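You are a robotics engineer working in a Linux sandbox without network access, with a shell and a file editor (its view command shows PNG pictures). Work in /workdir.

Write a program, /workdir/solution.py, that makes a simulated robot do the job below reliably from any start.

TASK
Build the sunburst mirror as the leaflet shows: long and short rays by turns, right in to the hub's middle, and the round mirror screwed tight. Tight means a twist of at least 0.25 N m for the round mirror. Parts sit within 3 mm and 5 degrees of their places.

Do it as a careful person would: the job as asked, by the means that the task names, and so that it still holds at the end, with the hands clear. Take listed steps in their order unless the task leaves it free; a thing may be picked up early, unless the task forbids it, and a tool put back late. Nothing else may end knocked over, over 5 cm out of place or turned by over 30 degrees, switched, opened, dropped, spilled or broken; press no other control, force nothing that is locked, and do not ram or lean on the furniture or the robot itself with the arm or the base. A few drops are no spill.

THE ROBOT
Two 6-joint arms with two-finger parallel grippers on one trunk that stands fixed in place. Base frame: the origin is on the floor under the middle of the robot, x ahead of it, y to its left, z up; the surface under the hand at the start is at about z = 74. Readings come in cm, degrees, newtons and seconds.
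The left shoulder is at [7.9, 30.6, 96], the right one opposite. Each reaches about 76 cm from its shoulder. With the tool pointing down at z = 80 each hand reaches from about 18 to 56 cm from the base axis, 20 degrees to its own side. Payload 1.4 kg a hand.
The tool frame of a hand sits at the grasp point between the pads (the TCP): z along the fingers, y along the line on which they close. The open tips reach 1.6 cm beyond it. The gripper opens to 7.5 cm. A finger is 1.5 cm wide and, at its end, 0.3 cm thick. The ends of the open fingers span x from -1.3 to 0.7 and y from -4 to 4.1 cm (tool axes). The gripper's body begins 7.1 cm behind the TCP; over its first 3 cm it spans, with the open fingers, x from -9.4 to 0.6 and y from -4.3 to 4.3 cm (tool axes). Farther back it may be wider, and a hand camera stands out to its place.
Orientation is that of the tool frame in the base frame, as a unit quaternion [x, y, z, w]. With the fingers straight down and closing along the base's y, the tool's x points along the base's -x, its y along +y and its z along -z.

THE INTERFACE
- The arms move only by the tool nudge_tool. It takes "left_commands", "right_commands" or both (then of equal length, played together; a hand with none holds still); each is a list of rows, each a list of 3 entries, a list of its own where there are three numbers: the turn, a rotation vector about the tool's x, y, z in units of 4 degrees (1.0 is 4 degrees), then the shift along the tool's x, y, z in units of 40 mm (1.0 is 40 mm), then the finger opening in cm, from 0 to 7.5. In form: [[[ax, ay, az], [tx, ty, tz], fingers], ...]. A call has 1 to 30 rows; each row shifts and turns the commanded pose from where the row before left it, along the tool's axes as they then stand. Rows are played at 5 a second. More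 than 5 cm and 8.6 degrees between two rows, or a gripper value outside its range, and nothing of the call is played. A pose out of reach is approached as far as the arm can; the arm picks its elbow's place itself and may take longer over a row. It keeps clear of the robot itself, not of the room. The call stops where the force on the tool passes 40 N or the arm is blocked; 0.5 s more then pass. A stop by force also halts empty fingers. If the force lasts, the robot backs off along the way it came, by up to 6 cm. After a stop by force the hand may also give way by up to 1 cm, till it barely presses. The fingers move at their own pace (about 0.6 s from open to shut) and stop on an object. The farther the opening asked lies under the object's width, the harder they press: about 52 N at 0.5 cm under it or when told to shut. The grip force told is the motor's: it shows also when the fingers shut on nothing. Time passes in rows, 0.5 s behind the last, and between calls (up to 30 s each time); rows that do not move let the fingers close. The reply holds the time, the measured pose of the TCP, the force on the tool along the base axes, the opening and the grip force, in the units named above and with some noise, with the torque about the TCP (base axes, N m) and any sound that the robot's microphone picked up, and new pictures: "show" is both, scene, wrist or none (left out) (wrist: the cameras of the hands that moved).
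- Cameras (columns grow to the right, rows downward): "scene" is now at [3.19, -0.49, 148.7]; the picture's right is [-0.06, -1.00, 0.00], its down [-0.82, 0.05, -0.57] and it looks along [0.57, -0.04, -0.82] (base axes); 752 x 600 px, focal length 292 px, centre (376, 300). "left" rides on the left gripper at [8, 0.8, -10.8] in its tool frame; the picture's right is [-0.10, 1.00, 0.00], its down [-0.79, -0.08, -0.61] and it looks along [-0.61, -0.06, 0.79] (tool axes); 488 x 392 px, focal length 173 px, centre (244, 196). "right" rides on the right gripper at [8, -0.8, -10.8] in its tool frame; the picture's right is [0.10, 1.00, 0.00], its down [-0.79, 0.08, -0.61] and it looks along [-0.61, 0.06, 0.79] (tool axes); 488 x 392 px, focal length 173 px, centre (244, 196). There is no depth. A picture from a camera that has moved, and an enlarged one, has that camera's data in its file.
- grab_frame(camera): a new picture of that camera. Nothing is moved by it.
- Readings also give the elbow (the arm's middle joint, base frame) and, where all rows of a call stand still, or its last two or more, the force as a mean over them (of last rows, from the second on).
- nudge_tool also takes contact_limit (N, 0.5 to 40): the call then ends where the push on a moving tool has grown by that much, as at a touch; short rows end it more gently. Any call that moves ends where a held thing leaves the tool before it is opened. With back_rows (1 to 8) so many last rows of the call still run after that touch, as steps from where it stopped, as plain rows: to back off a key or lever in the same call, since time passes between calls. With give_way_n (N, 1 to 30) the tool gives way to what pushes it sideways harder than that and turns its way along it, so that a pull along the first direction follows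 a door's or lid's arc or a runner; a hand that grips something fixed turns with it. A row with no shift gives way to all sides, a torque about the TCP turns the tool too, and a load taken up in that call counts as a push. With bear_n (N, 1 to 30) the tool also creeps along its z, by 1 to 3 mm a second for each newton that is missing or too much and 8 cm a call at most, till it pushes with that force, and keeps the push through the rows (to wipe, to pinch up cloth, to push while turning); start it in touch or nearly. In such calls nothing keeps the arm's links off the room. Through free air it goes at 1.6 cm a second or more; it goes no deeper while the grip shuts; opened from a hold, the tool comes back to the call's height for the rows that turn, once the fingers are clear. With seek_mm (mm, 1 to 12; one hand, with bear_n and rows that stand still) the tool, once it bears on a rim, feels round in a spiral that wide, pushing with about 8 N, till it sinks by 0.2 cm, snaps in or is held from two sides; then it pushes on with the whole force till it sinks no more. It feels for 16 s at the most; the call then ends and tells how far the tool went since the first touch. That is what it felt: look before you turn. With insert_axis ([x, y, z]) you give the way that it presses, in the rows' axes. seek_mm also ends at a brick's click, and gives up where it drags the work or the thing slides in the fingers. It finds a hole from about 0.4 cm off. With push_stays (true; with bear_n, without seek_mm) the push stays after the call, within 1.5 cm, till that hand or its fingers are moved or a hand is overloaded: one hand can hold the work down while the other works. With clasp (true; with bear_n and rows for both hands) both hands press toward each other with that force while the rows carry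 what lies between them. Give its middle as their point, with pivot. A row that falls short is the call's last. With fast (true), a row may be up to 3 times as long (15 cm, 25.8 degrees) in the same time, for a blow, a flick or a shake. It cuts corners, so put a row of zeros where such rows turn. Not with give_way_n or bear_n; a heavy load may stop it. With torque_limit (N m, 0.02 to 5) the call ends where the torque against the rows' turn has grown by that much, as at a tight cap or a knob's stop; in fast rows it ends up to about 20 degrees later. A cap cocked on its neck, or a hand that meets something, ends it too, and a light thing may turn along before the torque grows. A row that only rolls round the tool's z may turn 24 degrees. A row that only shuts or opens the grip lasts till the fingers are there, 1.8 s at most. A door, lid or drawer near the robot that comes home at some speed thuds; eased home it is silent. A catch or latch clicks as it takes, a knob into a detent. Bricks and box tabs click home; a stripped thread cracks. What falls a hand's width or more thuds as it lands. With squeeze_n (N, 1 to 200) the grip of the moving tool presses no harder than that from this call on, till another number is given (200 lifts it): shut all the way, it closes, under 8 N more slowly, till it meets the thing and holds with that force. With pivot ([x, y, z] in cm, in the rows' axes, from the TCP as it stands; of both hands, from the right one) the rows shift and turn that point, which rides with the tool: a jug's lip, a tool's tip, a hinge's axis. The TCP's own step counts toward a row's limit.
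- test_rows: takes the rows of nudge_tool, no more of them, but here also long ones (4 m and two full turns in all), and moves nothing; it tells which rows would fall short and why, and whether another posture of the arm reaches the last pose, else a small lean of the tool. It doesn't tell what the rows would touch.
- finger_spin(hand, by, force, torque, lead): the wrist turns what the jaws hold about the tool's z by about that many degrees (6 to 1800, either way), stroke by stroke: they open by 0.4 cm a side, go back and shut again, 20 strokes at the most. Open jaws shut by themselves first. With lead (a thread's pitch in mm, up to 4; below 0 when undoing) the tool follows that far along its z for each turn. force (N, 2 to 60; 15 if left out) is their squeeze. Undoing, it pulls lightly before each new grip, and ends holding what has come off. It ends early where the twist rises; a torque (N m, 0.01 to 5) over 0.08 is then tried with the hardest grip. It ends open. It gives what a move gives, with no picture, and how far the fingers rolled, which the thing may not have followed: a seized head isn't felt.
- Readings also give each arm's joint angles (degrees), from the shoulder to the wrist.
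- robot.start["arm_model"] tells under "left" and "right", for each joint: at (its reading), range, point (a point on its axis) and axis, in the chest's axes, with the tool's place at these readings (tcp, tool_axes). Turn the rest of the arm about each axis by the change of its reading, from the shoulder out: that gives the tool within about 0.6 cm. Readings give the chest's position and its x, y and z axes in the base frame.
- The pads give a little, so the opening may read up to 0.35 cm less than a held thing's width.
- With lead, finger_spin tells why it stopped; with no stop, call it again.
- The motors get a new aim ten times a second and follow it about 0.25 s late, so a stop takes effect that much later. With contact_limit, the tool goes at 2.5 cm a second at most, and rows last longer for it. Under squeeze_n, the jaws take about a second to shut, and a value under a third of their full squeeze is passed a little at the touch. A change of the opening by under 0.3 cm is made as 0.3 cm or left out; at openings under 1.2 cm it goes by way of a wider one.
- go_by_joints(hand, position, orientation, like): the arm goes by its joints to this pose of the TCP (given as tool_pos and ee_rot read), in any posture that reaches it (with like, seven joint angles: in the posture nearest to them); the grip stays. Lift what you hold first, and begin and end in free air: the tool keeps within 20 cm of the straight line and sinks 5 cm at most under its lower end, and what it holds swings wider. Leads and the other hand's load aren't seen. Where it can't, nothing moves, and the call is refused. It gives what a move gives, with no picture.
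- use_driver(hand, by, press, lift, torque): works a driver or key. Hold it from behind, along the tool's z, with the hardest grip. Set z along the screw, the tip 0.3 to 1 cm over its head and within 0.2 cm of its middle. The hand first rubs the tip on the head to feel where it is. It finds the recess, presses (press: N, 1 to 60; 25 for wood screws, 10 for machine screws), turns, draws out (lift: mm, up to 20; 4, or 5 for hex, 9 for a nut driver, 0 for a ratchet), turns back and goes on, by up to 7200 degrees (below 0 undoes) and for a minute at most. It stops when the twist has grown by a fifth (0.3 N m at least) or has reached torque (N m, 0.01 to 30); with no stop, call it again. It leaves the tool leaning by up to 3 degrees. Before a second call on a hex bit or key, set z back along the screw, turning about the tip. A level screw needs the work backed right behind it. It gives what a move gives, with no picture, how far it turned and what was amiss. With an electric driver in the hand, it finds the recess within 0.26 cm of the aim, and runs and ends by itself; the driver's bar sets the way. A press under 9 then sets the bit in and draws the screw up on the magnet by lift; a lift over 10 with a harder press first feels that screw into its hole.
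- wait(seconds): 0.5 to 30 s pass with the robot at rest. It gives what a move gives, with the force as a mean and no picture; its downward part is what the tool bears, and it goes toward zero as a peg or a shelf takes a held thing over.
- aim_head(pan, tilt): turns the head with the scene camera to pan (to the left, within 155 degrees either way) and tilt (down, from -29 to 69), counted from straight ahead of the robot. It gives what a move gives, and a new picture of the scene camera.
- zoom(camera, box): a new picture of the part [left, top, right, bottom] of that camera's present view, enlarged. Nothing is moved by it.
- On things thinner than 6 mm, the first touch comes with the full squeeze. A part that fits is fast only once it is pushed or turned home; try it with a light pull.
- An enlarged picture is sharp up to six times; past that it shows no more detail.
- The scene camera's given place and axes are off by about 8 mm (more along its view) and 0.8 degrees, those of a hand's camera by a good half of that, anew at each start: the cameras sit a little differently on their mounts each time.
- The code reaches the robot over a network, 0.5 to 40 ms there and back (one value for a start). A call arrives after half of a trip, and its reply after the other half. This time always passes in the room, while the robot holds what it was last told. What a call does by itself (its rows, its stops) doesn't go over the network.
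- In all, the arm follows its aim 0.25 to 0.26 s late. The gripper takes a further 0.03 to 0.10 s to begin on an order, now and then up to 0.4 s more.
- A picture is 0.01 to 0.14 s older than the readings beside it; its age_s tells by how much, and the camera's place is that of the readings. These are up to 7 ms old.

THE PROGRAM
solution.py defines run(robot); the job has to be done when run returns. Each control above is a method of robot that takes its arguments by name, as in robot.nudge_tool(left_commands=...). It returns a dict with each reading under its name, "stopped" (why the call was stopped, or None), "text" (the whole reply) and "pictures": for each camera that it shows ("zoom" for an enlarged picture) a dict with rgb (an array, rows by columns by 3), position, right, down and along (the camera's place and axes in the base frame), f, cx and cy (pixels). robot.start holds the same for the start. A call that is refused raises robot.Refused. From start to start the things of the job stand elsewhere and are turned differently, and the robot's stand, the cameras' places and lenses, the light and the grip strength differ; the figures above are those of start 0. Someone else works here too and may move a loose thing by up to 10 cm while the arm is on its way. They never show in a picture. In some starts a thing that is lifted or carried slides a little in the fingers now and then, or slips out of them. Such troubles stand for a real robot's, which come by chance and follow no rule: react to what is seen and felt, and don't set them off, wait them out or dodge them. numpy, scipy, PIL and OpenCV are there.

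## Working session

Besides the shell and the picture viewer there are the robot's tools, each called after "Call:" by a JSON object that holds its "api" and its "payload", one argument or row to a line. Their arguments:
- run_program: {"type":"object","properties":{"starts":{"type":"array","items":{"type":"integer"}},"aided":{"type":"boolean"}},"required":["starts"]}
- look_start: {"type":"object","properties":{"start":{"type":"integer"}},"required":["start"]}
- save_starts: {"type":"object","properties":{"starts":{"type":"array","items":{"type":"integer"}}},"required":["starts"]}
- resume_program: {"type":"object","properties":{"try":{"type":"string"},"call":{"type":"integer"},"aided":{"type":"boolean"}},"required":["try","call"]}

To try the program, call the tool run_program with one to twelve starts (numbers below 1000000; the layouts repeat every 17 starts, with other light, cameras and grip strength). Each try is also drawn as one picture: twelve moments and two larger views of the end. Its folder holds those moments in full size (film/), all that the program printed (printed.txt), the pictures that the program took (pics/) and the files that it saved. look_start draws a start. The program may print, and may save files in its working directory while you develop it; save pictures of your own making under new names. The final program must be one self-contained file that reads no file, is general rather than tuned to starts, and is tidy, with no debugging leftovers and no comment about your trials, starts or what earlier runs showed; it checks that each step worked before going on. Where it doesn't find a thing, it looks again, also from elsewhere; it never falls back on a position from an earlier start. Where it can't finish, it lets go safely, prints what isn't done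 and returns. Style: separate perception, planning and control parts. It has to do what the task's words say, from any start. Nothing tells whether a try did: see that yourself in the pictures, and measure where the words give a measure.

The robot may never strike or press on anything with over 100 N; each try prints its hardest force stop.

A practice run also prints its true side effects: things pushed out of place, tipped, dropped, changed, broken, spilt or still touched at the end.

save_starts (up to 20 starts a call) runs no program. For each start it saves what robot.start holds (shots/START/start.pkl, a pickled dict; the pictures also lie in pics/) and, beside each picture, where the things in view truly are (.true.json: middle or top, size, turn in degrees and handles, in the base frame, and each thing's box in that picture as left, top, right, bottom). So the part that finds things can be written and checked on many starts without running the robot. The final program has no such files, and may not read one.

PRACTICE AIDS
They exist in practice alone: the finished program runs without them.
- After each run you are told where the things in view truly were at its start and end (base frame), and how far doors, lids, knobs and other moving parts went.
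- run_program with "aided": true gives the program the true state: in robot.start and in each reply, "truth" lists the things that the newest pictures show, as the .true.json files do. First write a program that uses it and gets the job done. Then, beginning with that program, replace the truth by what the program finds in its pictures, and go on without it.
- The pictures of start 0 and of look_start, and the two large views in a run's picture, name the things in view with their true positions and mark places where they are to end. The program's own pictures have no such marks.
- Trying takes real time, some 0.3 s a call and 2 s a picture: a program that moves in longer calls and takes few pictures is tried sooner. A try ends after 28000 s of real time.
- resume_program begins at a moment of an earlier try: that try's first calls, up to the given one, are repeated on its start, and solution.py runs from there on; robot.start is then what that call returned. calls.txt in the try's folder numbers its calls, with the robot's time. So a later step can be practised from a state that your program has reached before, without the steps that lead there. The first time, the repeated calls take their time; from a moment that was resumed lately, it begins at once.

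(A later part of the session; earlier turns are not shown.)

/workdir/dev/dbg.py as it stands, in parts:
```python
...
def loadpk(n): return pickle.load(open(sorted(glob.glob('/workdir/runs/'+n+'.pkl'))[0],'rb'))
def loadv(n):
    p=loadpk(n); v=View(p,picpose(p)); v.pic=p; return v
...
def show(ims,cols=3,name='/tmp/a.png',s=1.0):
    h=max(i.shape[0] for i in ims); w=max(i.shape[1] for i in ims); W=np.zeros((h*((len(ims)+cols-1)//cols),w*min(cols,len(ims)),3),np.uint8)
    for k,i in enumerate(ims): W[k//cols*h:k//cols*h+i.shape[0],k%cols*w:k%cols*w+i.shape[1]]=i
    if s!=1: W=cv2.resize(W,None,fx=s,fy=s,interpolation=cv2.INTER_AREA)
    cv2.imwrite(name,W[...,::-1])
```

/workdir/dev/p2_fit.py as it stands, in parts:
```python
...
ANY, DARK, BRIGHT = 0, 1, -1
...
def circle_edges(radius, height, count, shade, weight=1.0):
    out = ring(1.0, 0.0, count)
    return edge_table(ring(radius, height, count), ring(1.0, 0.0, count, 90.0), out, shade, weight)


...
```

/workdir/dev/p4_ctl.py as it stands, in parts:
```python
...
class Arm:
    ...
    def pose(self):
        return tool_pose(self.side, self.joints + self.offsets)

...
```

```bash
cd /workdir/dev; cat p4_ctl.py x_dbg.py e7lib.py e7.py
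```

```text
# ---------------------------------------------------------------------------
# Control: the arms and the cameras
# ---------------------------------------------------------------------------

DRAG = np.array([0.27, 1.1, 0.8, 0.5, 0.6, 0.75])
STICK = np.array([0.4, 2.1, 1.1, 0.65, 0.6, 0.6])
TAP_GAIN = np.array([0.45, 0.45, 0.5, 0.38, 0.3, 0.33])
TAP_SCATTER = np.array([0.07, 0.16, 0.11, 0.06, 0.05, 0.05])
JOINT_SETS = [np.array([code >> j & 1 for j in range(6)], bool) for code in range(1, 64)]
FINE = np.array([0.04, 0.04, 0.1, 0.9, 0.9, 0.6])
COARSE = np.array([0.12, 0.12, 0.12, 1.2, 1.2, 1.2])


class Blocked(Exception):
    """A move was stopped or can't be made."""


class Link:
    """Passes calls on to the robot and keeps the newest readings."""

    def __init__(self, robot):
        self.robot = robot
        self.reply = robot.start
        self.calls = 0  #dbg

    def call(self, name, **arguments):
        reply = getattr(self.robot, name)(**arguments)
        self.calls += 1  #dbg
        if "left_tool_pos" in reply:
            self.reply = reply
        return reply

    def picture(self, camera, box=None):
        if box is None:
            reply = self.call("grab_frame", camera=camera)
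        else:
            reply = self.call("zoom", camera=camera, box=[float(edge) for edge in box])
        TRUTH[:] = reply.get("truth") or []  #dbg
        return reply["pictures"][camera if box is None else "zoom"]


def choose_taps(error, slope):
    """The joint steps that best take away the error, allowing for how each joint scatters."""
    best, steps = error @ error, np.zeros(6)
    for chosen in JOINT_SETS:
        part = slope[:, chosen]
        effect = (part ** 2).sum(0)
        move = -np.linalg.solve(part.T @ part + np.diag(0.03 * effect), part.T @ error)
        left = error + part @ move
        cost = left @ left + 0.4 * effect @ (TAP_SCATTER[chosen] ** 2 + (0.15 * move) ** 2)
        if cost < best:
            best, steps = cost, np.zeros(6)
            steps[chosen] = move
    return steps


class Arm:
    """One arm. Its joints stick, so moves lead them and short taps settle them.

    joints and aim are in the terms of the readings; poses are true ones.
    """

    def __init__(self, link, side, calibration):
        self.link, self.side, self.calibration = link, side, calibration
        self.opening = 7.5
        self.resume()

    def resume(self):
        """Takes up control where the robot has set the aim by itself."""
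        self.joints = read_joints(self.side, self.link.reply)
        self.aim = self.joints.copy()
        self.bias = np.zeros(6)

    @property
    def offsets(self):
        return self.calibration.offsets(self.side)

    @property
    def pose(self):
        return tool_pose(self.side, self.joints + self.offsets)

    @property
    def width(self):
        return self.link.reply[self.side + "_width"]

    def solve(self, pose):
        return arm_joints(self.side, pose) - self.offsets

    def reaches(self, pose, room=0.0):
        return joint_room(self.solve(pose)) >= room

    def rows_to(self, aims):
        """Rows for nudge_tool that lead through these aims, each with the aim that it ends at."""
        rows, last, ahead = [], self.aim, list(aims)
        while ahead:
            step = twist(inverse(tool_pose(self.side, last)) @ tool_pose(self.side, ahead[0]))
            if norm(step[:3]) > 4.9 or norm(step[3:]) > 8.4:
                ahead.insert(0, (last + ahead[0]) / 2)
                continue
            last = ahead.pop(0)
            rows.append(([(step[3:] / 4.0).tolist(), (step[:3] / 4.0).tolist(), float(self.opening)], last))
        return rows

    def play(self, aims, **options):
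        rows = self.rows_to(aims)
        for first in range(0, len(rows), 30):
            part = rows[first:first + 30]
            reply = self.link.call("nudge_tool", **{self.side + "_commands": [row for row, _ in part]}, **options)
            self.joints, self.aim = read_joints(self.side, reply), part[-1][1]
            if reply["stopped"]:
                note("STOP", self.side, reply["stopped"], reply[self.side + "_force"])  #dbg
                self.resume()
                raise Blocked(reply["stopped"])

    def follow(self, path):
        """Goes through these joints, leading each joint by its friction."""
        start = mark = self.joints
        way, aims = np.zeros(6), []
        for joints in path:
            moved = np.abs(joints - mark) > 0.1
            way, mark = np.where(moved, np.sign(joints - mark), way), np.where(moved, joints, mark)
            aims.append(joints + self.bias + way * DRAG)
        self.play(aims + aims[-1:])
        LOG.append(dict(tag="follow", side=self.side, q0=start, goal=path[-1], q=self.joints, way=way, bias=self.bias.copy()))  #dbg
        self.bias += 0.2 * np.clip(path[-1] - self.joints, -1.0, 1.0) * (np.abs(path[-1] - start) > 1.0)

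    def swing(self, joints, pace=3.3):
        self.follow(swing_path(self.side, self.joints, joints, pace))

    def glide(self, pose, pace=1.5, pivot=(0.0, 0.0, 0.0)):
        path = straight_path(self.side, self.joints + self.offsets, arm_joints(self.side, pose), pace, pivot)
        self.follow([joints - self.offsets for joints in path])

    def settle(self, pose, point=(0.0, 0.0, 0.0), tolerance=COARSE, taps=8):
        """Taps the joints till the tool has the pose, judged at the given point of the tool."""
        goal = inverse(pose @ shift(*point))
        extra, joint = np.zeros((2, 6)), np.arange(6)

        def miss(joints):
            return twist(goal @ tool_pose(self.side, joints + self.offsets) @ shift(*point)) / tolerance

        for _ in range(taps):
            error, slope = slopes(miss, self.joints)
            steps = np.clip(choose_taps(error, slope), -0.7, 0.7)
            if np.abs(error).max() < 1.0 or not steps.any():
                break
            way, start = np.sign(steps), self.joints
            lead = way * (STICK + extra[(way > 0) * 1, joint]) + steps / TAP_GAIN
            self.play([start + self.bias + lead, start + self.bias + steps])
            short = way * (steps - (self.joints - start))
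            LOG.append(dict(tag="tap", side=self.side, q0=start, steps=steps, q=self.joints, lead=lead, bias=self.bias.copy(), n=_))  #dbg
            extra[(way > 0) * 1, joint] += np.clip(0.6 * short / TAP_GAIN, -0.4, 0.5)
        self.bias += 0.15 * (extra[1] - extra[0])
        LOG.append(dict(tag="settle", n=_, err=miss(self.joints) * tolerance, tol=tolerance))  #dbg

    def grip(self, opening, **options):
        """Eases the joints, then opens or shuts the fingers."""
        self.play([self.joints + self.bias])
        self.opening = opening
        self.play([self.aim], **options)

    def look(self, box=None):
        """A new picture of the hand's camera, with the hand itself masked."""
        picture = self.link.picture(self.side, box)
        self.joints = read_joints(self.side, self.link.reply)
        view = View(picture, self.calibration.camera(self.side, self.joints))
        view.mask = hand_mask(view, self.pose, self.width)
        keep_view(self, view, picture)  #dbg
        return view


import pickle, base64, zlib
np.set_printoptions(precision=2,suppress=True,linewidth=220)
LOG=[]; TRUTH=[]; NOTES=[]; VIEWS=[]; CTX={}
def note(*a):
    l=CTX.get('link'); NOTES.append((f"[{l.calls} {l.reply['time_s']:.0f}s v{len(VIEWS)-1}] " if l else '')+' '.join(f'{x:.2f}' if isinstance(x,float) else str(x) for x in a))
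    open('notes.txt','a').write(NOTES[-1]+'\n')
def keep(name,obj): pickle.dump(obj,open(name+'.pkl','wb'))
def keep_view(arm,view,picture):
    d=dict(f=view.f,cx=picture['cx'],cy=picture['cy'],pose=view.pose,truth=list(TRUTH),jpg=cv2.imencode('.png',view.rgb[...,::-1])[1])
    if arm is not None: d.update(side=arm.side,q=arm.joints,tool=arm.pose,w=arm.width)
    view.rec=d; keep(f'v{len(VIEWS):03d}',d); VIEWS.append(1)
def checkpoint(name,obj):
    l=CTX['link']; r,p=l.robot,l.reply; l.robot=l.reply=None; keep('cp_'+name,obj); l.robot,l.reply=r,p; note('checkpoint',name)
import sys, types
__name__='sol'; sys.modules['sol']=types.ModuleType('sol'); sys.modules['sol'].__getattr__=lambda n,g=globals(): g[n] if n in g else (_ for _ in ()).throw(AttributeError(n))
CP=None
def restore(robot):
    if CP is None: return None
    obj,n=pickle.loads(zlib.decompress(base64.b64decode(CP))),0
    link=obj[0] if isinstance(obj,tuple) else obj.link; link.robot=robot; link.reply=robot.start; CTX['link']=link; return obj
CAL_BOX=[122,10,366,206]; PLACE_BOX=[112,0,376,212.07]
GRIP={'long':5.0,'short':4.6}
def parked(side): return arm_joints(side,shift(14,57*SIDES[side],100)@turn(z=75*SIDES[side])@DOWN)
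def posture(arm,point,local,pitch,tilt,roll):
    swing=bearing(point-arm_root(arm.side))
    for _ in range(6):
        axes=turn(z=swing)@turn(y=pitch-90)@turn(z=tilt)@turn(x=roll)@HAND; axes[:3,3]=0
        pose=shift(*point)@axes@inverse(shift(*local)); swing=bearing(place_of(pose@HAND_BACK)-arm_root(arm.side))
    return pose
def travel(arm,pose,height=85):
    if arm.pose[2,3]<height-2.5: arm.glide(shift(z=height-arm.pose[2,3])@arm.pose,2.0)
    up=shift(z=max(0,height-pose[2,3]))@pose
    arm.swing(arm.solve(up))
    if up[2,3]>pose[2,3]+.3: arm.glide(pose)
def calibrate(arm,cal):
    views=[]
    for pitch,tilt,roll,far in((175,0,-100,19),(180,15,-55,22),(155,0,-10,19),(180,0,0,17),(180,-15,55,22),(175,0,100,19),(160,-12,75,20),(160,12,-75,20)):
        local=place_of(cal.mount(arm.side))+far*np.array([-.15,0,.99])
        for p in range(pitch,120,-6):
            pose=posture(arm,place_of(cal.hub()),local,p,tilt,roll)
            if arm.reaches(pose,2): break
        else: continue
        if not views: travel(arm,pose,90)
        else: arm.swing(arm.solve(pose))
        v=arm.look(CAL_BOX); f=find_hub(v,cal.hub(),4.0 if not views else 1.5); views.append(v)
        if f is None: note('no hub'); continue
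        note('cal',arm.side,p,twist(inverse(cal.hub())@same_slots(f.pose,cal.hub())),f.support,f.count)
        cal.add(arm.side,arm.joints,v,f); cal.solve()
    tips=find_fingertips(views,views[0].pose@inverse(cal.mount(arm.side)),arm.width)
    if tips is not None:
        M=cal.mount(arm.side); a,b=tips@M[:3,:3].T; k=np.linalg.lstsq(np.stack([-a,b],1),[0,arm.width+.3,0],rcond=None)[0]; note('tips',place_of(M)+(a*k[0]+b*k[1])/2,arm.width)
        cal.tips[arm.side]=(tips,arm.width); cal.solve()
    note('offsets',arm.offsets,cal.values[cal.MOUNTS[arm.side]],'hub',twist(cal.hub()),'rms',cal.misfits(cal.values).std())
def truth_of(name,near=None):
    T=[t for t in TRUTH if name in t['name']]
    if near is not None: T.sort(key=lambda t:flat_distance(t['centre'],near))
    return T[0] if T else None
def tray(t):
    L=RAY_LENGTH[t['name'].split()[0]]; return shift(*t['centre'])@turn(z=t['yaw'])@shift(-L/2)
def see_hub(arm,S,v,hidden=None):
    f=fit_pose([v],HubModel(S['filled']),S['hub'],[.5,.5,.2,.6,.6,2],[.5,.3,.2,.1,.06,.06],hidden); return f
def move_hub(arm,S,goal,want):
    hub=S['hub']; stud=np.array([.1,0,FINGER_END-1.0]); top=carry(hub,[0,0,STUD_TOP]); best=None
    for spin in {want,want*.7,want*.4}:
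      for roll in range(-110,111,10):
        for pitch in range(180,130,-5):
            a=posture(arm,top,stud,pitch,0,roll); B=[shift(*goal[:2])@turn(z=spin*k)@shift(*-place_of(hub)[:2])@a for k in(.5,1)]; b=B[1]
            room=min(joint_room(arm.solve(x)) for x in(a,*B,shift(z=5)@a,shift(z=5)@b))
            if room>1 and abs(arm.solve(b)[5]-roll+spin)<90:
                c=(180-pitch)*(1+abs(sind(roll)))-min(room,15)*.3-abs(spin)
                if best is None or c<best[0]: best=(c,a,b,spin,pitch,roll)
                break
    _,a,b,spin=best[:4]; note('turn',best[3:]); arm.grip(3.0); travel(arm,shift(z=3.5)@a)
    v=arm.look(CAL_BOX); f=see_hub(arm,S,v); note('hub before',twist(inverse(hub)@f.pose),f.support); d=place_of(f.pose)-place_of(hub); a=shift(*d)@a; b=shift(z=d[2])@b
    arm.glide(a,1.0); arm.settle(a,stud); note('settled',place_of(arm.pose)-place_of(a)); arm.grip(0.0); note('stud width',arm.width,place_of(arm.pose)-place_of(a))
    v=arm.look(CAL_BOX); report(S); held=inverse(a)@f.pose
    arm.glide(b,1.5,stud); note('end',place_of(arm.pose)-place_of(b),twist(inverse(b)@arm.pose)[3:]); arm.grip(3.0); S['hub']=on_table(arm.pose@held); arm.glide(shift(z=4)@arm.pose)
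    v=arm.look(CAL_BOX); f=find_hub(v,S['hub'],1.5,S['filled']); 
    if f: note('hub after',twist(inverse(S['hub'])@f.pose),f.support); S['hub']=on_table(f.pose)
    else: note('hub lost')
def report(S):
    h=truth_of('hub')
    if h:
        R=[(flat_distance(t['centre'],h['centre'])-RAY_LENGTH[t['name'].split()[0]]/2-BOSS_RADIUS,t['centre'][2],t['tilt']) for t in TRUTH if 'ray' in t['name'] and flat_distance(t['centre'],h['centre'])<12]
        note('TRUE hub',h['centre'],h['yaw'],'gaps',' '.join(f'{a:.2f}/{z}/{t}' for a,z,t in R))
def pick(arm,kind,ray):
    hold=shift(GRIP[kind],0,1.1)@DOWN; arm.grip(3.6); travel(arm,shift(z=4)@ray@hold)
    v=arm.look(PLACE_BOX); f=fit_pose([v],RAYS[kind],ray,[.7,.7,.3,1,1,3],[.7,.5,.4,.3,.2,.1,.06,.06],None,(4,0,0))
    t=truth_of(kind,carry(ray,[5,0,0])); note('ray',twist(inverse(ray)@f.pose),f.support,f.count,f.spread,t and t['centre'])
    g=f.pose@hold; arm.glide(g,1.0); arm.settle(g,(0,0,1)); arm.grip(0.0); held=inverse(arm.pose)@f.pose; note('width',arm.width,twist(inverse(g)@arm.pose))
    held=inverse(hold)@shift(*twist(hold@held)[:3]*[1,0,1])
    return held
def place(arm,S,kind,held,slot,mode):
    lift=TOOTH_TOP-SLOT_FLOOR; held0=held
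    def goal(hub,up,gap): return hub@slot_pose(slot)@shift(gap,0,up)@inverse(held)
    travel(arm,goal(S['hub'],lift+1.5,.45)); hub=S['hub']
    for k in range(9):
        v=arm.look(PLACE_BOX)
        r=max((fit_pose([v],RAYS[kind],arm.pose@held0@shift(dx),[.3,.1,.1,.5,.7,.5],[.2,.15,.1,.06,.06],None,(GRIP[kind],0,0)) for dx in(0,-.3,.3)),key=lambda f:f.support); held=inverse(arm.pose)@r.pose
        back=inverse(r.pose); f=see_hub(arm,dict(S,hub=hub),v,lambda P,e:RAYS[kind].hides(carry(back,P),carry(back,e),.12)); hub=f.pose
        e=twist(inverse(hub@slot_pose(slot))@r.pose); side=e[1]+1.3*sind(e[5])
        note('  held',twist(DOWN@held),r.support,'hub',twist(inverse(S['hub'])@hub)[:3],f.support,'err',e)
        tip=carry(held,[1.2,0,0])
        if e[2]<lift-.3: break
        if e[2]<lift+.5 and abs(side)<.08 and abs(e[5])<1.5 and .15<e[0]<.8:
            T=shift(z=.15-e[2])@arm.pose; arm.glide(T,.35); note('   down',place_of(arm.pose)-place_of(T))
        else:
            T=goal(hub,lift+.2,.45)
            if e[2]>lift+.8: arm.glide(T,.8)
            arm.settle(T,tip,np.array([.12,.04,.1,.9,.9,.7]))
    S['hub']=on_table(hub); T=goal(hub,.2,-.25); arm.glide(T,.3); note('   in',twist(inverse(T)@arm.pose))
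    arm.grip(2.2); arm.glide(shift(z=4)@arm.pose); S['filled'][slot]=kind
    v=arm.look(); report(S)
CAL_BOX=[122,10,366,206]; PLACE_BOX=[112,0,376,212.07]
GRIP={'long':5.0,'short':4.6}
def parked(side): return arm_joints(side,shift(14,57*SIDES[side],100)@turn(z=75*SIDES[side])@DOWN)
def posture(arm,point,local,pitch,tilt,roll):
    swing=bearing(point-arm_root(arm.side))
    for _ in range(6):
        axes=turn(z=swing)@turn(y=pitch-90)@turn(z=tilt)@turn(x=roll)@HAND; axes[:3,3]=0
        pose=shift(*point)@axes@inverse(shift(*local)); swing=bearing(place_of(pose@HAND_BACK)-arm_root(arm.side))
    return pose
def travel(arm,pose,height=85):
    if arm.pose[2,3]<height-2.5: arm.glide(shift(z=height-arm.pose[2,3])@arm.pose,2.0)
    up=shift(z=max(0,height-pose[2,3]))@pose
    arm.swing(arm.solve(up))
    if up[2,3]>pose[2,3]+.3: arm.glide(pose)
def calibrate(arm,cal):
    views=[]
    for pitch,tilt,roll,far in((175,0,-100,19),(180,15,-55,22),(155,0,-10,19),(180,0,0,17),(180,-15,55,22),(175,0,100,19),(160,-12,75,20),(160,12,-75,20)):
        local=place_of(cal.mount(arm.side))+far*np.array([-.15,0,.99])
        for p in range(pitch,120,-6):
            pose=posture(arm,place_of(cal.hub()),local,p,tilt,roll)
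            if arm.reaches(pose,2): break
        else: continue
        if not views: travel(arm,pose,90)
        else: arm.swing(arm.solve(pose))
        v=arm.look(CAL_BOX); f=find_hub(v,cal.hub(),4.0 if not views else 1.5); views.append(v)
        if f is None: note('no hub'); continue
        note('cal',arm.side,p,twist(inverse(cal.hub())@same_slots(f.pose,cal.hub())),f.support,f.count)
        cal.add(arm.side,arm.joints,v,f); cal.solve()
    tips=find_fingertips(views,views[0].pose@inverse(cal.mount(arm.side)),arm.width)
    if tips is not None:
        M=cal.mount(arm.side); a,b=tips@M[:3,:3].T; k=np.linalg.lstsq(np.stack([-a,b],1),[0,arm.width+.3,0],rcond=None)[0]; note('tips',place_of(M)+(a*k[0]+b*k[1])/2,arm.width)
        cal.tips[arm.side]=(tips,arm.width); cal.solve()
    note('offsets',arm.offsets,cal.values[cal.MOUNTS[arm.side]],'hub',twist(cal.hub()),'rms',cal.misfits(cal.values).std())
def truth_of(name,near=None):
    T=[t for t in TRUTH if name in t['name']]
    if near is not None: T.sort(key=lambda t:flat_distance(t['centre'],near))
    return T[0] if T else None
def tray(t):
    L=RAY_LENGTH[t['name'].split()[0]]; return shift(*t['centre'])@turn(z=t['yaw'])@shift(-L/2)
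def see_hub(arm,S,v,hidden=None):
    f=fit_pose([v],HubModel(S['filled']),S['hub'],[.5,.5,.2,.6,.6,2],[.5,.3,.2,.1,.06,.06],hidden); return f
def move_hub(arm,S,goal,want):
    hub=S['hub']; stud=np.array([.1,0,FINGER_END-1.0]); top=carry(hub,[0,0,STUD_TOP]); best=None
    for spin in {want,want*.7,want*.4}:
      for roll in range(-110,111,10):
        for pitch in range(180,130,-5):
            a=posture(arm,top,stud,pitch,0,roll); B=[shift(*goal[:2])@turn(z=spin*k)@shift(*-place_of(hub)[:2])@a for k in(.5,1)]; b=B[1]
            room=min(joint_room(arm.solve(x)) for x in(a,*B,shift(z=5)@a,shift(z=5)@b))
            if room>1 and abs(arm.solve(b)[5]-roll+spin)<90:
                c=(180-pitch)*(1+abs(sind(roll)))-min(room,15)*.3-abs(spin)
                if best is None or c<best[0]: best=(c,a,b,spin,pitch,roll)
                break
    _,a,b,spin=best[:4]; note('turn',best[3:]); arm.grip(3.0); travel(arm,shift(z=3.5)@a)
    v=arm.look(CAL_BOX); f=see_hub(arm,S,v); note('hub before',twist(inverse(hub)@f.pose),f.support); d=place_of(f.pose)-place_of(hub); a=shift(*d)@a; b=shift(z=d[2])@b
    arm.glide(a,1.0); arm.settle(a,stud); note('settled',place_of(arm.pose)-place_of(a)); arm.grip(0.0); note('stud width',arm.width,place_of(arm.pose)-place_of(a))
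    v=arm.look(CAL_BOX); report(S); held=inverse(a)@f.pose
    arm.glide(b,1.5,stud); note('end',place_of(arm.pose)-place_of(b),twist(inverse(b)@arm.pose)[3:]); arm.grip(3.0); S['hub']=on_table(arm.pose@held); arm.glide(shift(z=4)@arm.pose)
    v=arm.look(CAL_BOX); f=find_hub(v,S['hub'],1.5,S['filled']); 
    if f: note('hub after',twist(inverse(S['hub'])@f.pose),f.support); S['hub']=on_table(f.pose)
    else: note('hub lost')
def report(S):
    h=truth_of('hub')
    if h:
        R=[(flat_distance(t['centre'],h['centre'])-RAY_LENGTH[t['name'].split()[0]]/2-BOSS_RADIUS,t['centre'][2],t['tilt']) for t in TRUTH if 'ray' in t['name'] and flat_distance(t['centre'],h['centre'])<12]
        note('TRUE hub',h['centre'],h['yaw'],'gaps',' '.join(f'{a:.2f}/{z}/{t}' for a,z,t in R))
def pick(arm,kind,ray):
    hold=shift(GRIP[kind],0,1.1)@DOWN; arm.grip(3.6); travel(arm,shift(z=4)@ray@hold)
    v=arm.look(PLACE_BOX); f=fit_pose([v],RAYS[kind],ray,[.7,.7,.3,1,1,3],[.7,.5,.4,.3,.2,.1,.06,.06],None,(4,0,0))
    t=truth_of(kind,carry(ray,[5,0,0])); note('ray',twist(inverse(ray)@f.pose),f.support,f.count,f.spread,t and t['centre'])
    g=f.pose@hold; arm.glide(g,1.0); arm.settle(g,(0,0,1)); arm.grip(0.0); held=inverse(arm.pose)@f.pose; note('width',arm.width,twist(inverse(g)@arm.pose))
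    held=inverse(hold)@shift(*twist(hold@held)[:3]*[1,0,1])
    return held
def place(arm,S,kind,held,slot,mode):
    lift=TOOTH_TOP-SLOT_FLOOR; held0=held
    def goal(hub,up,gap): return hub@slot_pose(slot)@shift(gap,0,up)@inverse(held)
    travel(arm,goal(S['hub'],lift+1.5,.45)); hub=S['hub']
    for k in range(9):
        v=arm.look(PLACE_BOX)
        r=max((fit_pose([v],RAYS[kind],arm.pose@held0@shift(dx),[.3,.1,.1,.5,.7,.5],[.2,.15,.1,.06,.06],None,(GRIP[kind],0,0)) for dx in(0,-.3,.3)),key=lambda f:f.support); held=inverse(arm.pose)@r.pose
        back=inverse(r.pose); f=see_hub(arm,dict(S,hub=hub),v,lambda P,e:RAYS[kind].hides(carry(back,P),carry(back,e),.12)); hub=f.pose
        e=twist(inverse(hub@slot_pose(slot))@r.pose); side=e[1]+1.3*sind(e[5])
        note('  held',twist(DOWN@held),r.support,'hub',twist(inverse(S['hub'])@hub)[:3],f.support,'err',e)
        tip=carry(held,[1.2,0,0])
        if e[2]<lift-.3: break
        if e[2]<lift+.5 and abs(side)<.08 and abs(e[5])<1.5 and .15<e[0]<.8:
            T=shift(z=.15-e[2])@arm.pose; arm.glide(T,.35); note('   down',place_of(arm.pose)-place_of(T))
        else:
            T=goal(hub,lift+.2,.45)
            if e[2]>lift+.8: arm.glide(T,.8)
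            arm.settle(T,tip,np.array([.12,.04,.1,.9,.9,.7]))
    S['hub']=on_table(hub); T=goal(hub,.2,-.25); arm.glide(T,.3); note('   in',twist(inverse(T)@arm.pose))
    arm.grip(2.2); arm.glide(shift(z=4)@arm.pose); S['filled'][slot]=kind
    v=arm.look(); report(S)
def first(robot):
    link=Link(robot); CTX['link']=link
    told={h:inverse(tool_pose(h,read_joints(h,robot.start)))@camera_pose(robot.start['pictures'][h]) for h in SIDES}
    cal=Calibration(told); A={h:Arm(link,h,cal) for h in SIDES}
    for h in A: A[h].swing(parked(h))
    r=link.call('aim_head',pan=0,tilt=58); sp=r['pictures']['scene']; told['scene']=camera_pose(sp); things=r['truth']; sv=View(sp,told['scene'])
    t=[t for t in things if 'hub' in t['name']][0]; hub=shift(*t['centre'][:2],74)@turn(z=t['yaw']); u=sv.project(place_of(hub))
    v=View(link.picture('scene',[u[0]-62.7,u[1]-50,u[0]+62.7,u[1]+50]),told['scene']); f=find_hub(v,hub,2.5); cal.begin_spell(same_slots(f.pose,hub)); cal.add('scene',None,v,f); note('true hub',t['centre'],t['yaw'])
    for h in('right','left'):
        calibrate(A[h],cal)
        if h=='right': travel(A[h],tool_pose(h,parked(h)))
    if 1:
        S=dict(hub=cal.hub(),filled={})
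        rack={k:[t for t in things if k in t['name'] and t['tilt']==0 and t['centre'][2]==76] for k in RAY_LENGTH}
        y=(np.mean([tray(t)[1,3] for t in rack['long']])+np.mean([tray(t)[1,3] for t in rack['short']]))/2
        move_hub(A['left'],S,np.array([40,y]),0); checkpoint('hub',(link,cal,A,S,rack))
    return link,cal,A,S,rack
def run(robot):
    link,cal,A,S,rack=restore(robot) or first(robot)
    try:
        for kind,h,par in(('long','left',0),('short','right',1)):
            arm=A[h]; n=0
            for t in rack[kind]:
                hold=shift(GRIP[kind],0,1.1)@DOWN
                if not arm.reaches(tray(t)@hold): continue
                for again in range(4):
                    free=[(joint_room(arm.solve(S['hub']@slot_pose(k)@shift(z=1)@hold)),k) for k in range(par,14,2) if k not in S['filled']]
                    if max(free)[0]>1: break
                    report(S); move_hub(arm,S,place_of(S['hub']),110); arm.look(); report(S)
                held=pick(arm,kind,tray(t)); place(arm,S,kind,held,max(free)[1],n%2); n+=1
            travel(arm,tool_pose(h,parked(h))); checkpoint(kind,(link,cal,A,S,rack))
        link.picture('scene'); report(S)
    finally: keep('log',LOG)
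```

View /workdir/start0/pics/000_scene.png

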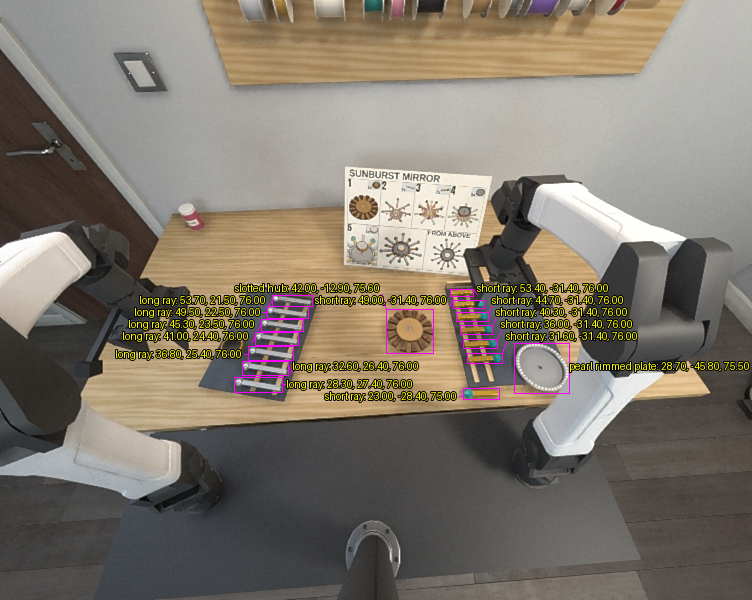

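```bash
cd /workdir/dev; cat dbg.py v.py env.py t16.py t17.py t11.py mont.py; ls ../runs; ls ../shots/0 ../shots/0/pics; cat ../shots/0/pics/*scene*.true.json | head -c 2500
```

```text
import pickle, glob
np.set_printoptions(precision=2,suppress=True,linewidth=200)
def picpose(p):
    T=np.eye(4); T[:3,:3]=Rotation.from_matrix(np.array([p['right'],p['down'],p['along']]).T).as_matrix(); T[:3,3]=p['position']; return T
def loadpk(n): return pickle.load(open(sorted(glob.glob('/workdir/runs/'+n+'.pkl'))[0],'rb'))
def loadv(n):
    p=loadpk(n); v=View(p,picpose(p)); v.pic=p; return v
def overlay(view,items,name=None,s=2,hidden=None):
    im=cv2.resize(view.rgb,None,fx=s,fy=s,interpolation=cv2.INTER_CUBIC); C=[(0,255,0),(255,0,255),(0,120,255),(255,0,0)]
    for k,(m,T) in enumerate(items):
        P=carry(T,m.edges(carry(inverse(T),view.eye))[:,:3])
        if hidden is not None: P=P[~hidden(P,view.eye)]
        for u in view.project(P):
            if abs(u).max()<3000: cv2.circle(im,tuple(np.round((u*s-.5)*16).astype(int).tolist()),16,C[k%4],-1,cv2.LINE_AA,4)
    if name: cv2.imwrite(name,im[...,::-1])
    return im
def rv_(run,n):
    d=loadpk(f'{run}/v{n:03d}'); d['rgb']=cv2.imdecode(d['jpg'],1)[...,::-1].copy(); v=View(d,d['pose']); v.rec=d
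    if 'tool' in d: v.mask=hand_mask(v,d['tool'],d['w'])
    return v
def show(ims,cols=3,name='/tmp/a.png',s=1.0):
    h=max(i.shape[0] for i in ims); w=max(i.shape[1] for i in ims); W=np.zeros((h*((len(ims)+cols-1)//cols),w*min(cols,len(ims)),3),np.uint8)
    for k,i in enumerate(ims): W[k//cols*h:k//cols*h+i.shape[0],k%cols*w:k%cols*w+i.shape[1]]=i
    if s!=1: W=cv2.resize(W,None,fx=s,fy=s,interpolation=cv2.INTER_AREA)
    cv2.imwrite(name,W[...,::-1])
import sys
exec(open('/workdir/dev/env.py').read())
show([rv_(sys.argv[1],int(n)).rgb for n in sys.argv[3:]],3 if len(sys.argv)<10 else 4,s=float(sys.argv[2]))
for f in ('p1_base','p2_fit','p2b_hand','p3_kin','dbg'): exec(open(f'/workdir/dev/{f}.py').read())
exec(open('env.py').read())
D=[]
def tray(t):
    L=RAY_LENGTH[t['name'].split()[0]]; return shift(*t['centre'])@turn(z=t['yaw'])@shift(-L/2)
for run,rng in(('013_start0',range(0,56)),('014_start0',range(0,60))):
    for n in rng:
        v=rv_(run,n); r=v.rec
        if r['side']!='left': continue
        cam=inverse(v.pose)
        for t in r['truth']:
            if 'hub' in t['name'] and t['centre'][2]==75.6 and r['w']>.9 and v.f>200:
                H=shift(*t['centre'][:2],74)@turn(z=t['yaw']); u=v.project(place_of(H))
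                if not(-50<u[1]<350 and 50<u[0]<440): continue
                f=find_hub(v,H,1.5)
                if f: D.append(('hub',r['q'],cam@f.pose,H,f.spread))
            if 'long' in t['name'] and t['tilt']==0 and t['centre'][2]==76 and abs(r['w']-3.6)<.2:
                R=tray(t); u=v.project(carry(R,[[0,0,0],[11,0,0]]))
                if v.shows(u,15).all() and abs(u[0,0]-244)<130:
                    f=fit_pose([v],RAYS['long'],shift(z=-.5)@R,[.7,.7,1,1,.5,3],[.7,.5,.4,.3,.2,.1,.06,.06],None,(5,0,0))
                    if f.support>.85: D.append(('ray',r['q'],cam@f.pose,R,f.spread)); print(n,twist(inverse(R)@f.pose),round(f.support,2),f.spread)
pickle.dump(D,open('/tmp/d16.pkl','wb')); print(len(D))
exec(open('env.py').read())
from scipy.optimize import least_squares
D=pickle.load(open('/tmp/d16.pkl','rb')); M=from_twist([7.984,0.785,-10.771,-28.465,-31.383,91.751])
def grav(q):
    a2,a3,a4=q[1],q[1]+q[2]-FOREARM_BEND,q[1]+q[2]+q[3]; T=tool_pose('left',np.r_[0,q[1:]]); H=carry(T,[-3,0,-10])[0]-8
    e=26.4*sind(a2); j=e+25.2*sind(a3); w=j+7.4*sind(a4)
    return np.array([0,1.2*e/2+(e+j)/2+.8*w+.8*H,(j-e)/2+.8*(w-e)+.8*(H-e),.8*(w-j)+.8*(H-j),0,0])/10
def res(z,mode,raw=False,use=('hub','ray')):
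    R=[]
    for k,q,seen,T,sp in D:
        if k not in use: continue
        C=tool_pose('left',q+z[:6]+('g' in mode)*z[18:24]*grav(q))@M@from_twist(z[6:12])
        if 'b' in mode: C=shift(6,30,96)@from_twist(z[12:18])@shift(-6,-30,-96)@C
        s=seen.copy()
        if 's' in mode and k=='ray': s[:3,3]*=1+z[24]/100
        if 'f' in mode: s[:3,3]*=1+z[25]/100
        e=twist(inverse(T)@C@s); R.append(e if raw else e/np.hypot(sp,[.08,.08,.05,.2,.2,.4]))
    return np.array(R) if raw else np.r_[np.ravel(R),z[:6]/2,z[6:12]/.35,z[12:18]/.7,z[18:24]/.5,z[24:]/3]
K=np.array([d[0] for d in D])
for mode in('','b','g','s','f','gs','bgsf'):
    r=least_squares(res,np.zeros(26),args=(mode,),loss='soft_l1'); E=res(r.x,mode,1)
    print(mode,round(r.cost),'hub',E[K=='hub'].std(0),'ray',E[K=='ray'].mean(0)[:3],'\n    ',r.x[:6],r.x[6:12],r.x[12:18]*('b' in mode),r.x[19:22],r.x[24:])
exec(open('env.py').read())
import sys
L=loadpk(sys.argv[1]+'/log')
for l in L[int(sys.argv[2]):int(sys.argv[3])]:
    if l['tag']=='follow': print('F q',l['q'].round(0),'d',l['goal']-l['q0'],'err',l['q']-l['goal'],'bias',l['bias'])
    if l['tag']=='tap': print('  T',l['steps'],l['q']-l['q0'],l['lead'])
    if l['tag']=='settle': print('  S',l['n'],l['err'])
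import sys
from PIL import Image
def mont(out,files,cols,scale=1.0):
    ims=[Image.open(f).convert('RGB') for f in files]
    ims=[i.resize((int(i.width*scale),int(i.height*scale)),Image.LANCZOS) if scale!=1 else i for i in ims]
    w=max(i.width for i in ims);h=max(i.height for i in ims)
    W=Image.new('RGB',(w*cols,h*((len(ims)+cols-1)//cols)))
    for k,i in enumerate(ims): W.paste(i,((k%cols)*w,(k//cols)*h))
    W.save(out)
if __name__=='__main__':
    mont('/tmp/a.png',sys.argv[3:],int(sys.argv[1]),float(sys.argv[2]))
002_start9
003_start9
004_start0
005_start0
006_start11
007_start11
008_start11
009_start17
009_start18
009_start19
009_start27
010_start0
010_start17
011_start0
012_start0
013_start0
014_start0
015_start0
../shots/0:
pics
start.pkl

../shots/0/pics:
000_left.json
000_left.png
000_left.true.json
000_right.json
000_right.png
000_right.true.json
000_scene.json
000_scene.png
000_scene.true.json
{"time_s": 0.0, "things": [{"name": "slotted hub", "centre": [42.0, -12.9, 75.6], "size": [13.6, 13.6, 3.3], "yaw": 119.0, "tilt": 0, "foot_top_z": [74.0, 77.3], "box": [386, 309, 433, 353]}, {"name": "long ray", "centre": [28.3, 27.4, 76.0], "size": [12.2, 2.4, 2.4], "yaw": 77.0, "tilt": 0, "foot_top_z": [74.8, 77.2], "box": [234, 377, 282, 392]}, {"name": "short ray", "centre": [23.0, -28.4, 75.0], "size": [8.8, 2.4, 2.4], "yaw": 88.0, "tilt": 175, "foot_top_z": [73.4, 76.5], "box": [463, 388, 499, 399]}, {"name": "long ray", "centre": [32.6, 26.4, 76.0], "size": [12.2, 2.4, 2.4], "yaw": 77.0, "tilt": 0, "foot_top_z": [74.8, 77.2], "box": [242, 361, 288, 375]}, {"name": "short ray", "centre": [31.6, -31.4, 76.0], "size": [8.8, 2.4, 2.4], "yaw": -90.0, "tilt": 0, "foot_top_z": [74.8, 77.2], "box": [467, 353, 502, 363]}, {"name": "long ray", "centre": [36.8, 25.4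, 76.0], "size": [12.2, 2.4, 2.4], "yaw": 77.0, "tilt": 0, "foot_top_z": [74.8, 77.2], "box": [248, 346, 293, 360]}, {"name": "short ray", "centre": [36.0, -31.4, 76.0], "size": [8.8, 2.4, 2.4], "yaw": -90.0, "tilt": 0, "foot_top_z": [74.8, 77.2], "box": [463, 339, 497, 348]}, {"name": "long ray", "centre": [41.0, 24.4, 76.0], "size": [12.2, 2.4, 2.4], "yaw": 77.0, "tilt": 0, "foot_top_z": [74.8, 77.2], "box": [255, 332, 298, 345]}, {"name": "short ray", "centre": [40.3, -31.4, 76.0], "size": [8.8, 2.4, 2.4], "yaw": -90.0, "tilt": 0, "foot_top_z": [74.8, 77.2], "box": [460, 325, 492, 334]}, {"name": "long ray", "centre": [45.3, 23.5, 76.0], "size": [12.2, 2.4, 2.4], "yaw": 77.0, "tilt": 0, "foot_top_z": [74.8, 77.2], "box": [261, 319, 303, 331]}, {"name": "short ray", "centre": [44.7, -31.4, 76.0], "size": [8.8, 2.4, 2.4], "yaw": -90.0, "tilt": 0, "foot_top_z": [74.8, 77.2], "box": [456, 312, 488, 321]}, {"name": "long ray", "centre": [49.5, 22.5, 76.0], "size": [12.2, 2.4, 2.4], "yaw": 77.0, "tilt": 0, "foot_top_z": [74.8, 77.2], "box": [267, 306, 308, 318]}, {"name": "short ray", "centre": [49.0, -31.4, 76.0], "size": [8.8, 2.4, 2.4], "yaw": -90.0, "tilt": 0, "foot_top_z": [74.8, 77.2], "box": [453, 300, 484, 308]}, {"name": "long ray", "centre": [53.7, 21.5, 76.0], "size": [12.2, 2.4, 2.4], "yaw": 77.0, "tilt": 0, "foot_top_z": [74.8, 77.2], "box": [272, 295, 312, 306]}, {"name": "short ray", "centre": [53.4, -31.4, 76.0], "size": [8.8, 2.4, 2.4], "yaw": -90.0, "tilt": 0, "foot_top_z": [74.8, 77.2], "box": [450, 289, 473, 296]}, {"name": "pearl rimmed plate", "centre": [28.7, -45.8, 75.5], "size
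```

```bash
cd /workdir/dev; ls ../runs/005_start0 ../runs/004_start0 ../runs/003_start9 ../runs/002_start9 | head -120 | tr '\n' ' '; python -c "
exec(open('env.py').read())
ims=[loadpk('005_start0/'+n)['rgb'] for n in ('ez0','ez1','fz0','iz0','jz0')]
show(ims,3)
"; python -c "
import json
d=json.load(open('/workdir/shots/0/pics/000_scene.true.json')); print([k for k in d]); print([t for t in d['things'] if 'ray' not in t['name']])"
```

```text
../runs/002_start9: pics  ../runs/003_start9: calls.txt film film.png hub.png leaf.png leaf1.png leaf2.png leaf3.png mirror.png pics plate.png printed.txt rays.png rays2.png solution.py  ../runs/004_start0: calls.txt film film.png h0.pkl h0.png h0z.pkl h0z.png h1.pkl h1.png h1z.pkl h1z.png h2.pkl h2.png h3.pkl h3.png h4.pkl h4.png h5.pkl h5.png pics printed.txt s_hub.pkl s_hub.png solution.py  ../runs/005_start0: a.pkl a.png az0.pkl az0.png az1.pkl az1.png az2.pkl az2.png b.pkl b.png bz0.pkl bz0.png c.pkl c.png calls.txt cz0.pkl cz0.png cz1.pkl cz1.png cz2.pkl cz2.png d.pkl d.png dz0.pkl dz0.png dz1.pkl dz1.png e.pkl e.png ez0.pkl ez0.png ez1.pkl ez1.png f.pkl f.png film film.png fz0.pkl fz0.png g.pkl g.png gz0.pkl gz0.png gz1.pkl gz1.png i.pkl i.png iz0.pkl iz0.png j.pkl j.png jz0.pkl jz0.png pics printed.txt s.pkl s.png s_hub.pkl s_hub.png s_lr.pkl s_lr.png s_mir.pkl s_mir.png s_plate.pkl s_plate.png s_sr.pkl s_sr.png solution.py ['time_s', 'things']
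[{'name': 'slotted hub', 'centre': [42.0, -12.9, 75.6], 'size': [13.6, 13.6, 3.3], 'yaw': 119.0, 'tilt': 0, 'foot_top_z': [74.0, 77.3], 'box': [386, 309, 433, 353]}, {'name': 'pearl rimmed plate', 'centre': [28.7, -45.8, 75.5], 'size': [13.2, 13.2, 1.4], 'yaw': 2.0, 'tilt': 0, 'foot_top_z': [74.8, 76.2], 'box': [514, 343, 569, 393]}]
```

View /tmp/a.png

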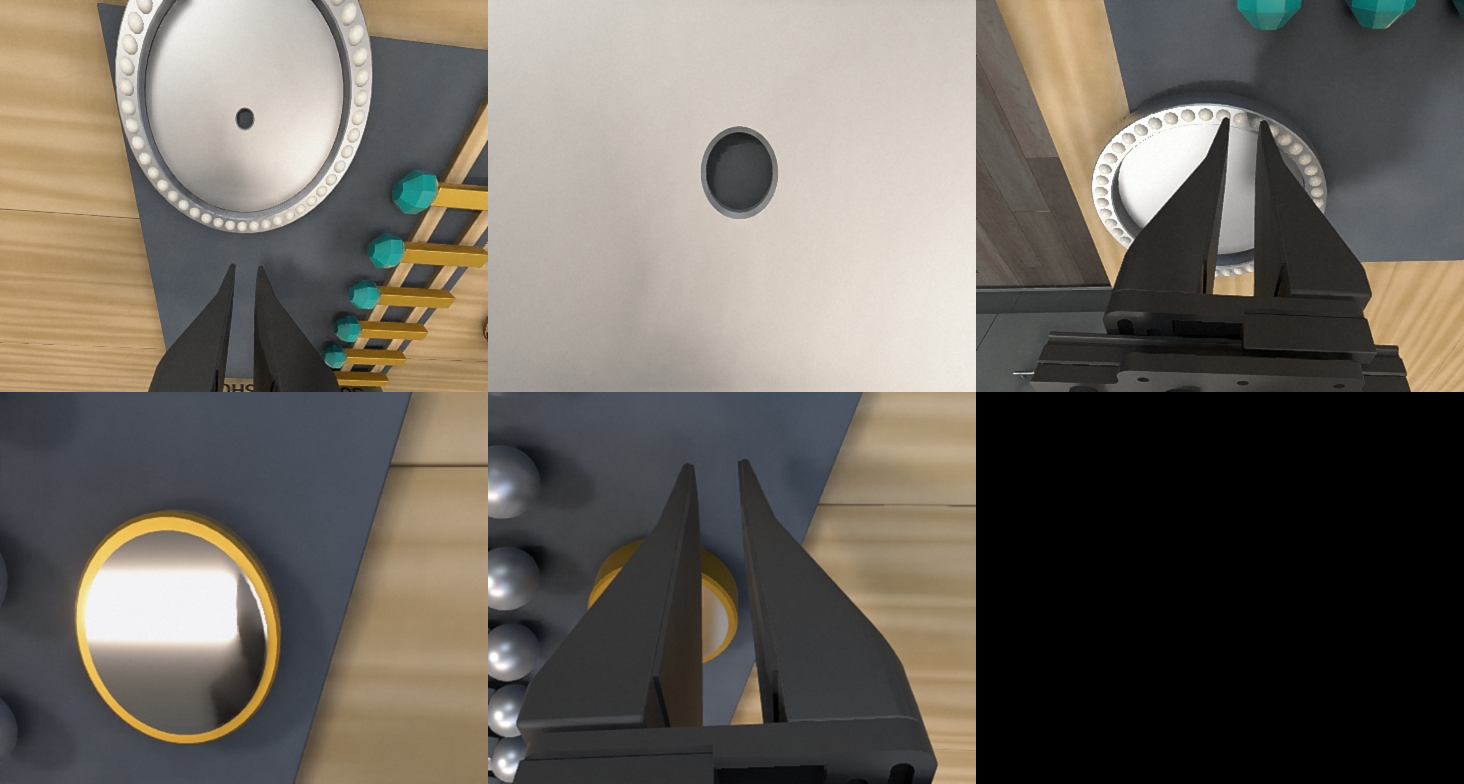

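```bash
cd /workdir/runs/003_start9; python ../../dev/mont.py 2 0.9 leaf.png leaf2.png leaf3.png mirror.png
```

```text
(no output)
```

View /tmp/a.png

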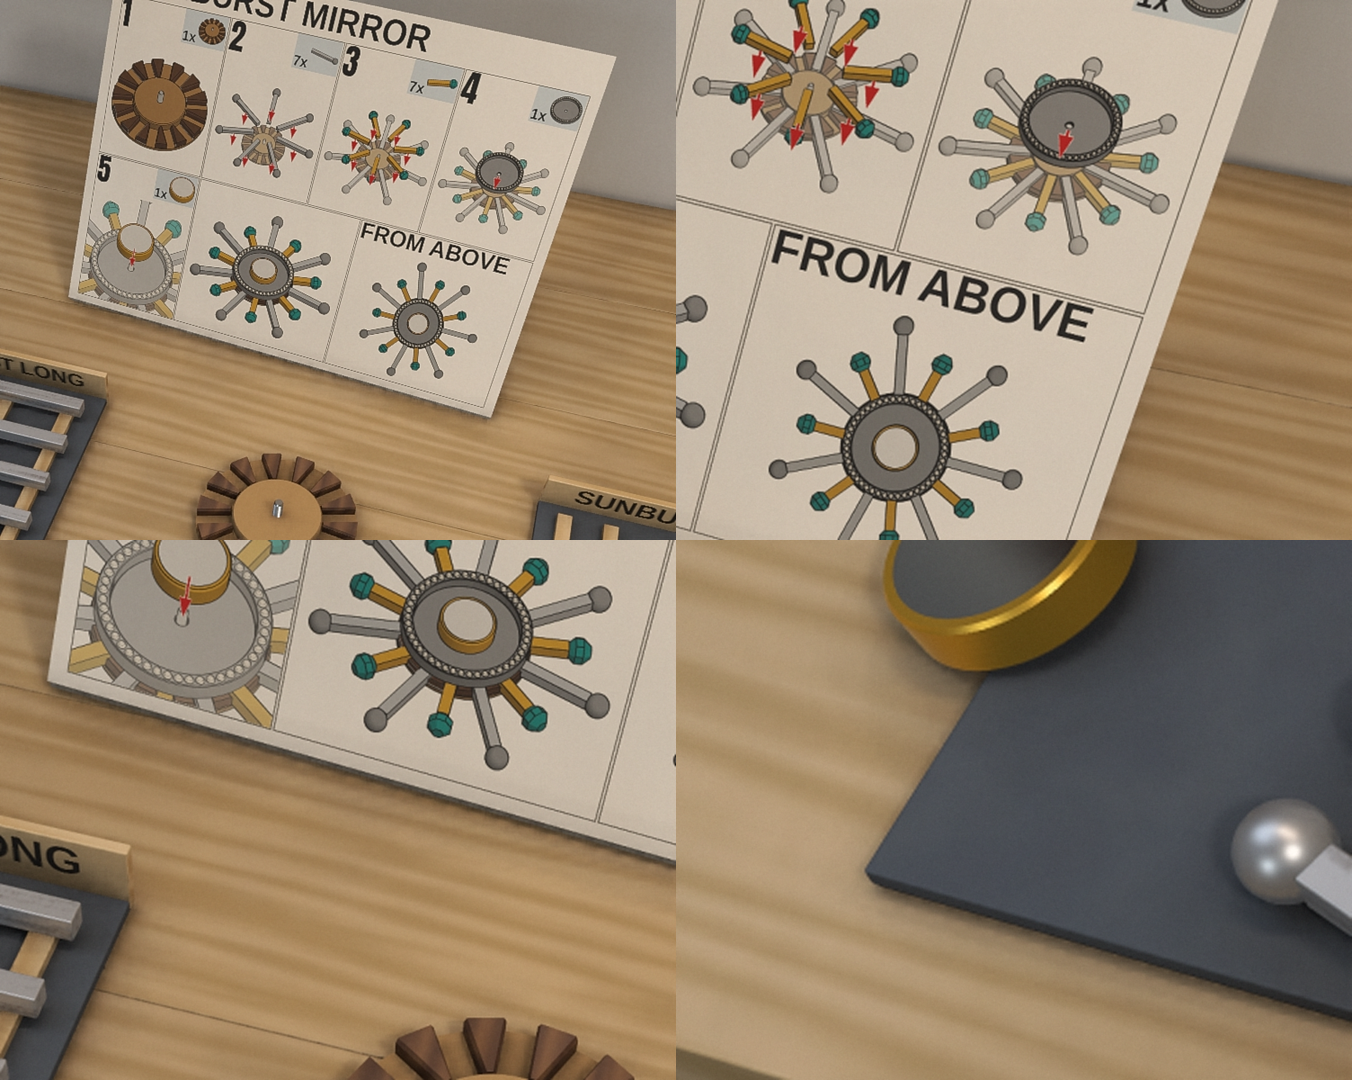

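```bash
cd /workdir/dev; cat > t18.py <<'E'
exec(open('env.py').read())
class M:
    def __init__(s,c): s.c=c
    def edges(s,eye): return np.concatenate([circle_edges(r,z,60,ANY) for r,z in s.c])
ims=[]
for n in ('ez0','fz0','s_plate'):
    v=loadv('005_start0/'+n); print(n,v.eye,v.f,v.pose[:3,2])
    ims.append(cv2.resize(v.rgb,None,fx=1.5,fy=1.5,interpolation=cv2.INTER_CUBIC) if n!='s_plate' else v.rgb)
ims.append(cv2.imread('../runs/003_start9/plate.png')[...,::-1])
show(ims,2)
E
python t18.py
```

```text
ez0 [ 27.11 -45.56  93.23] 259.6 [ 0.62  0.03 -0.79]
fz0 [ 31.18 -31.91  90.21] 346.1 [-0.04 -0.6  -0.8 ]
s_plate [  3.19  -0.49 148.7 ] 1749.6 [ 0.57 -0.04 -0.82]
```

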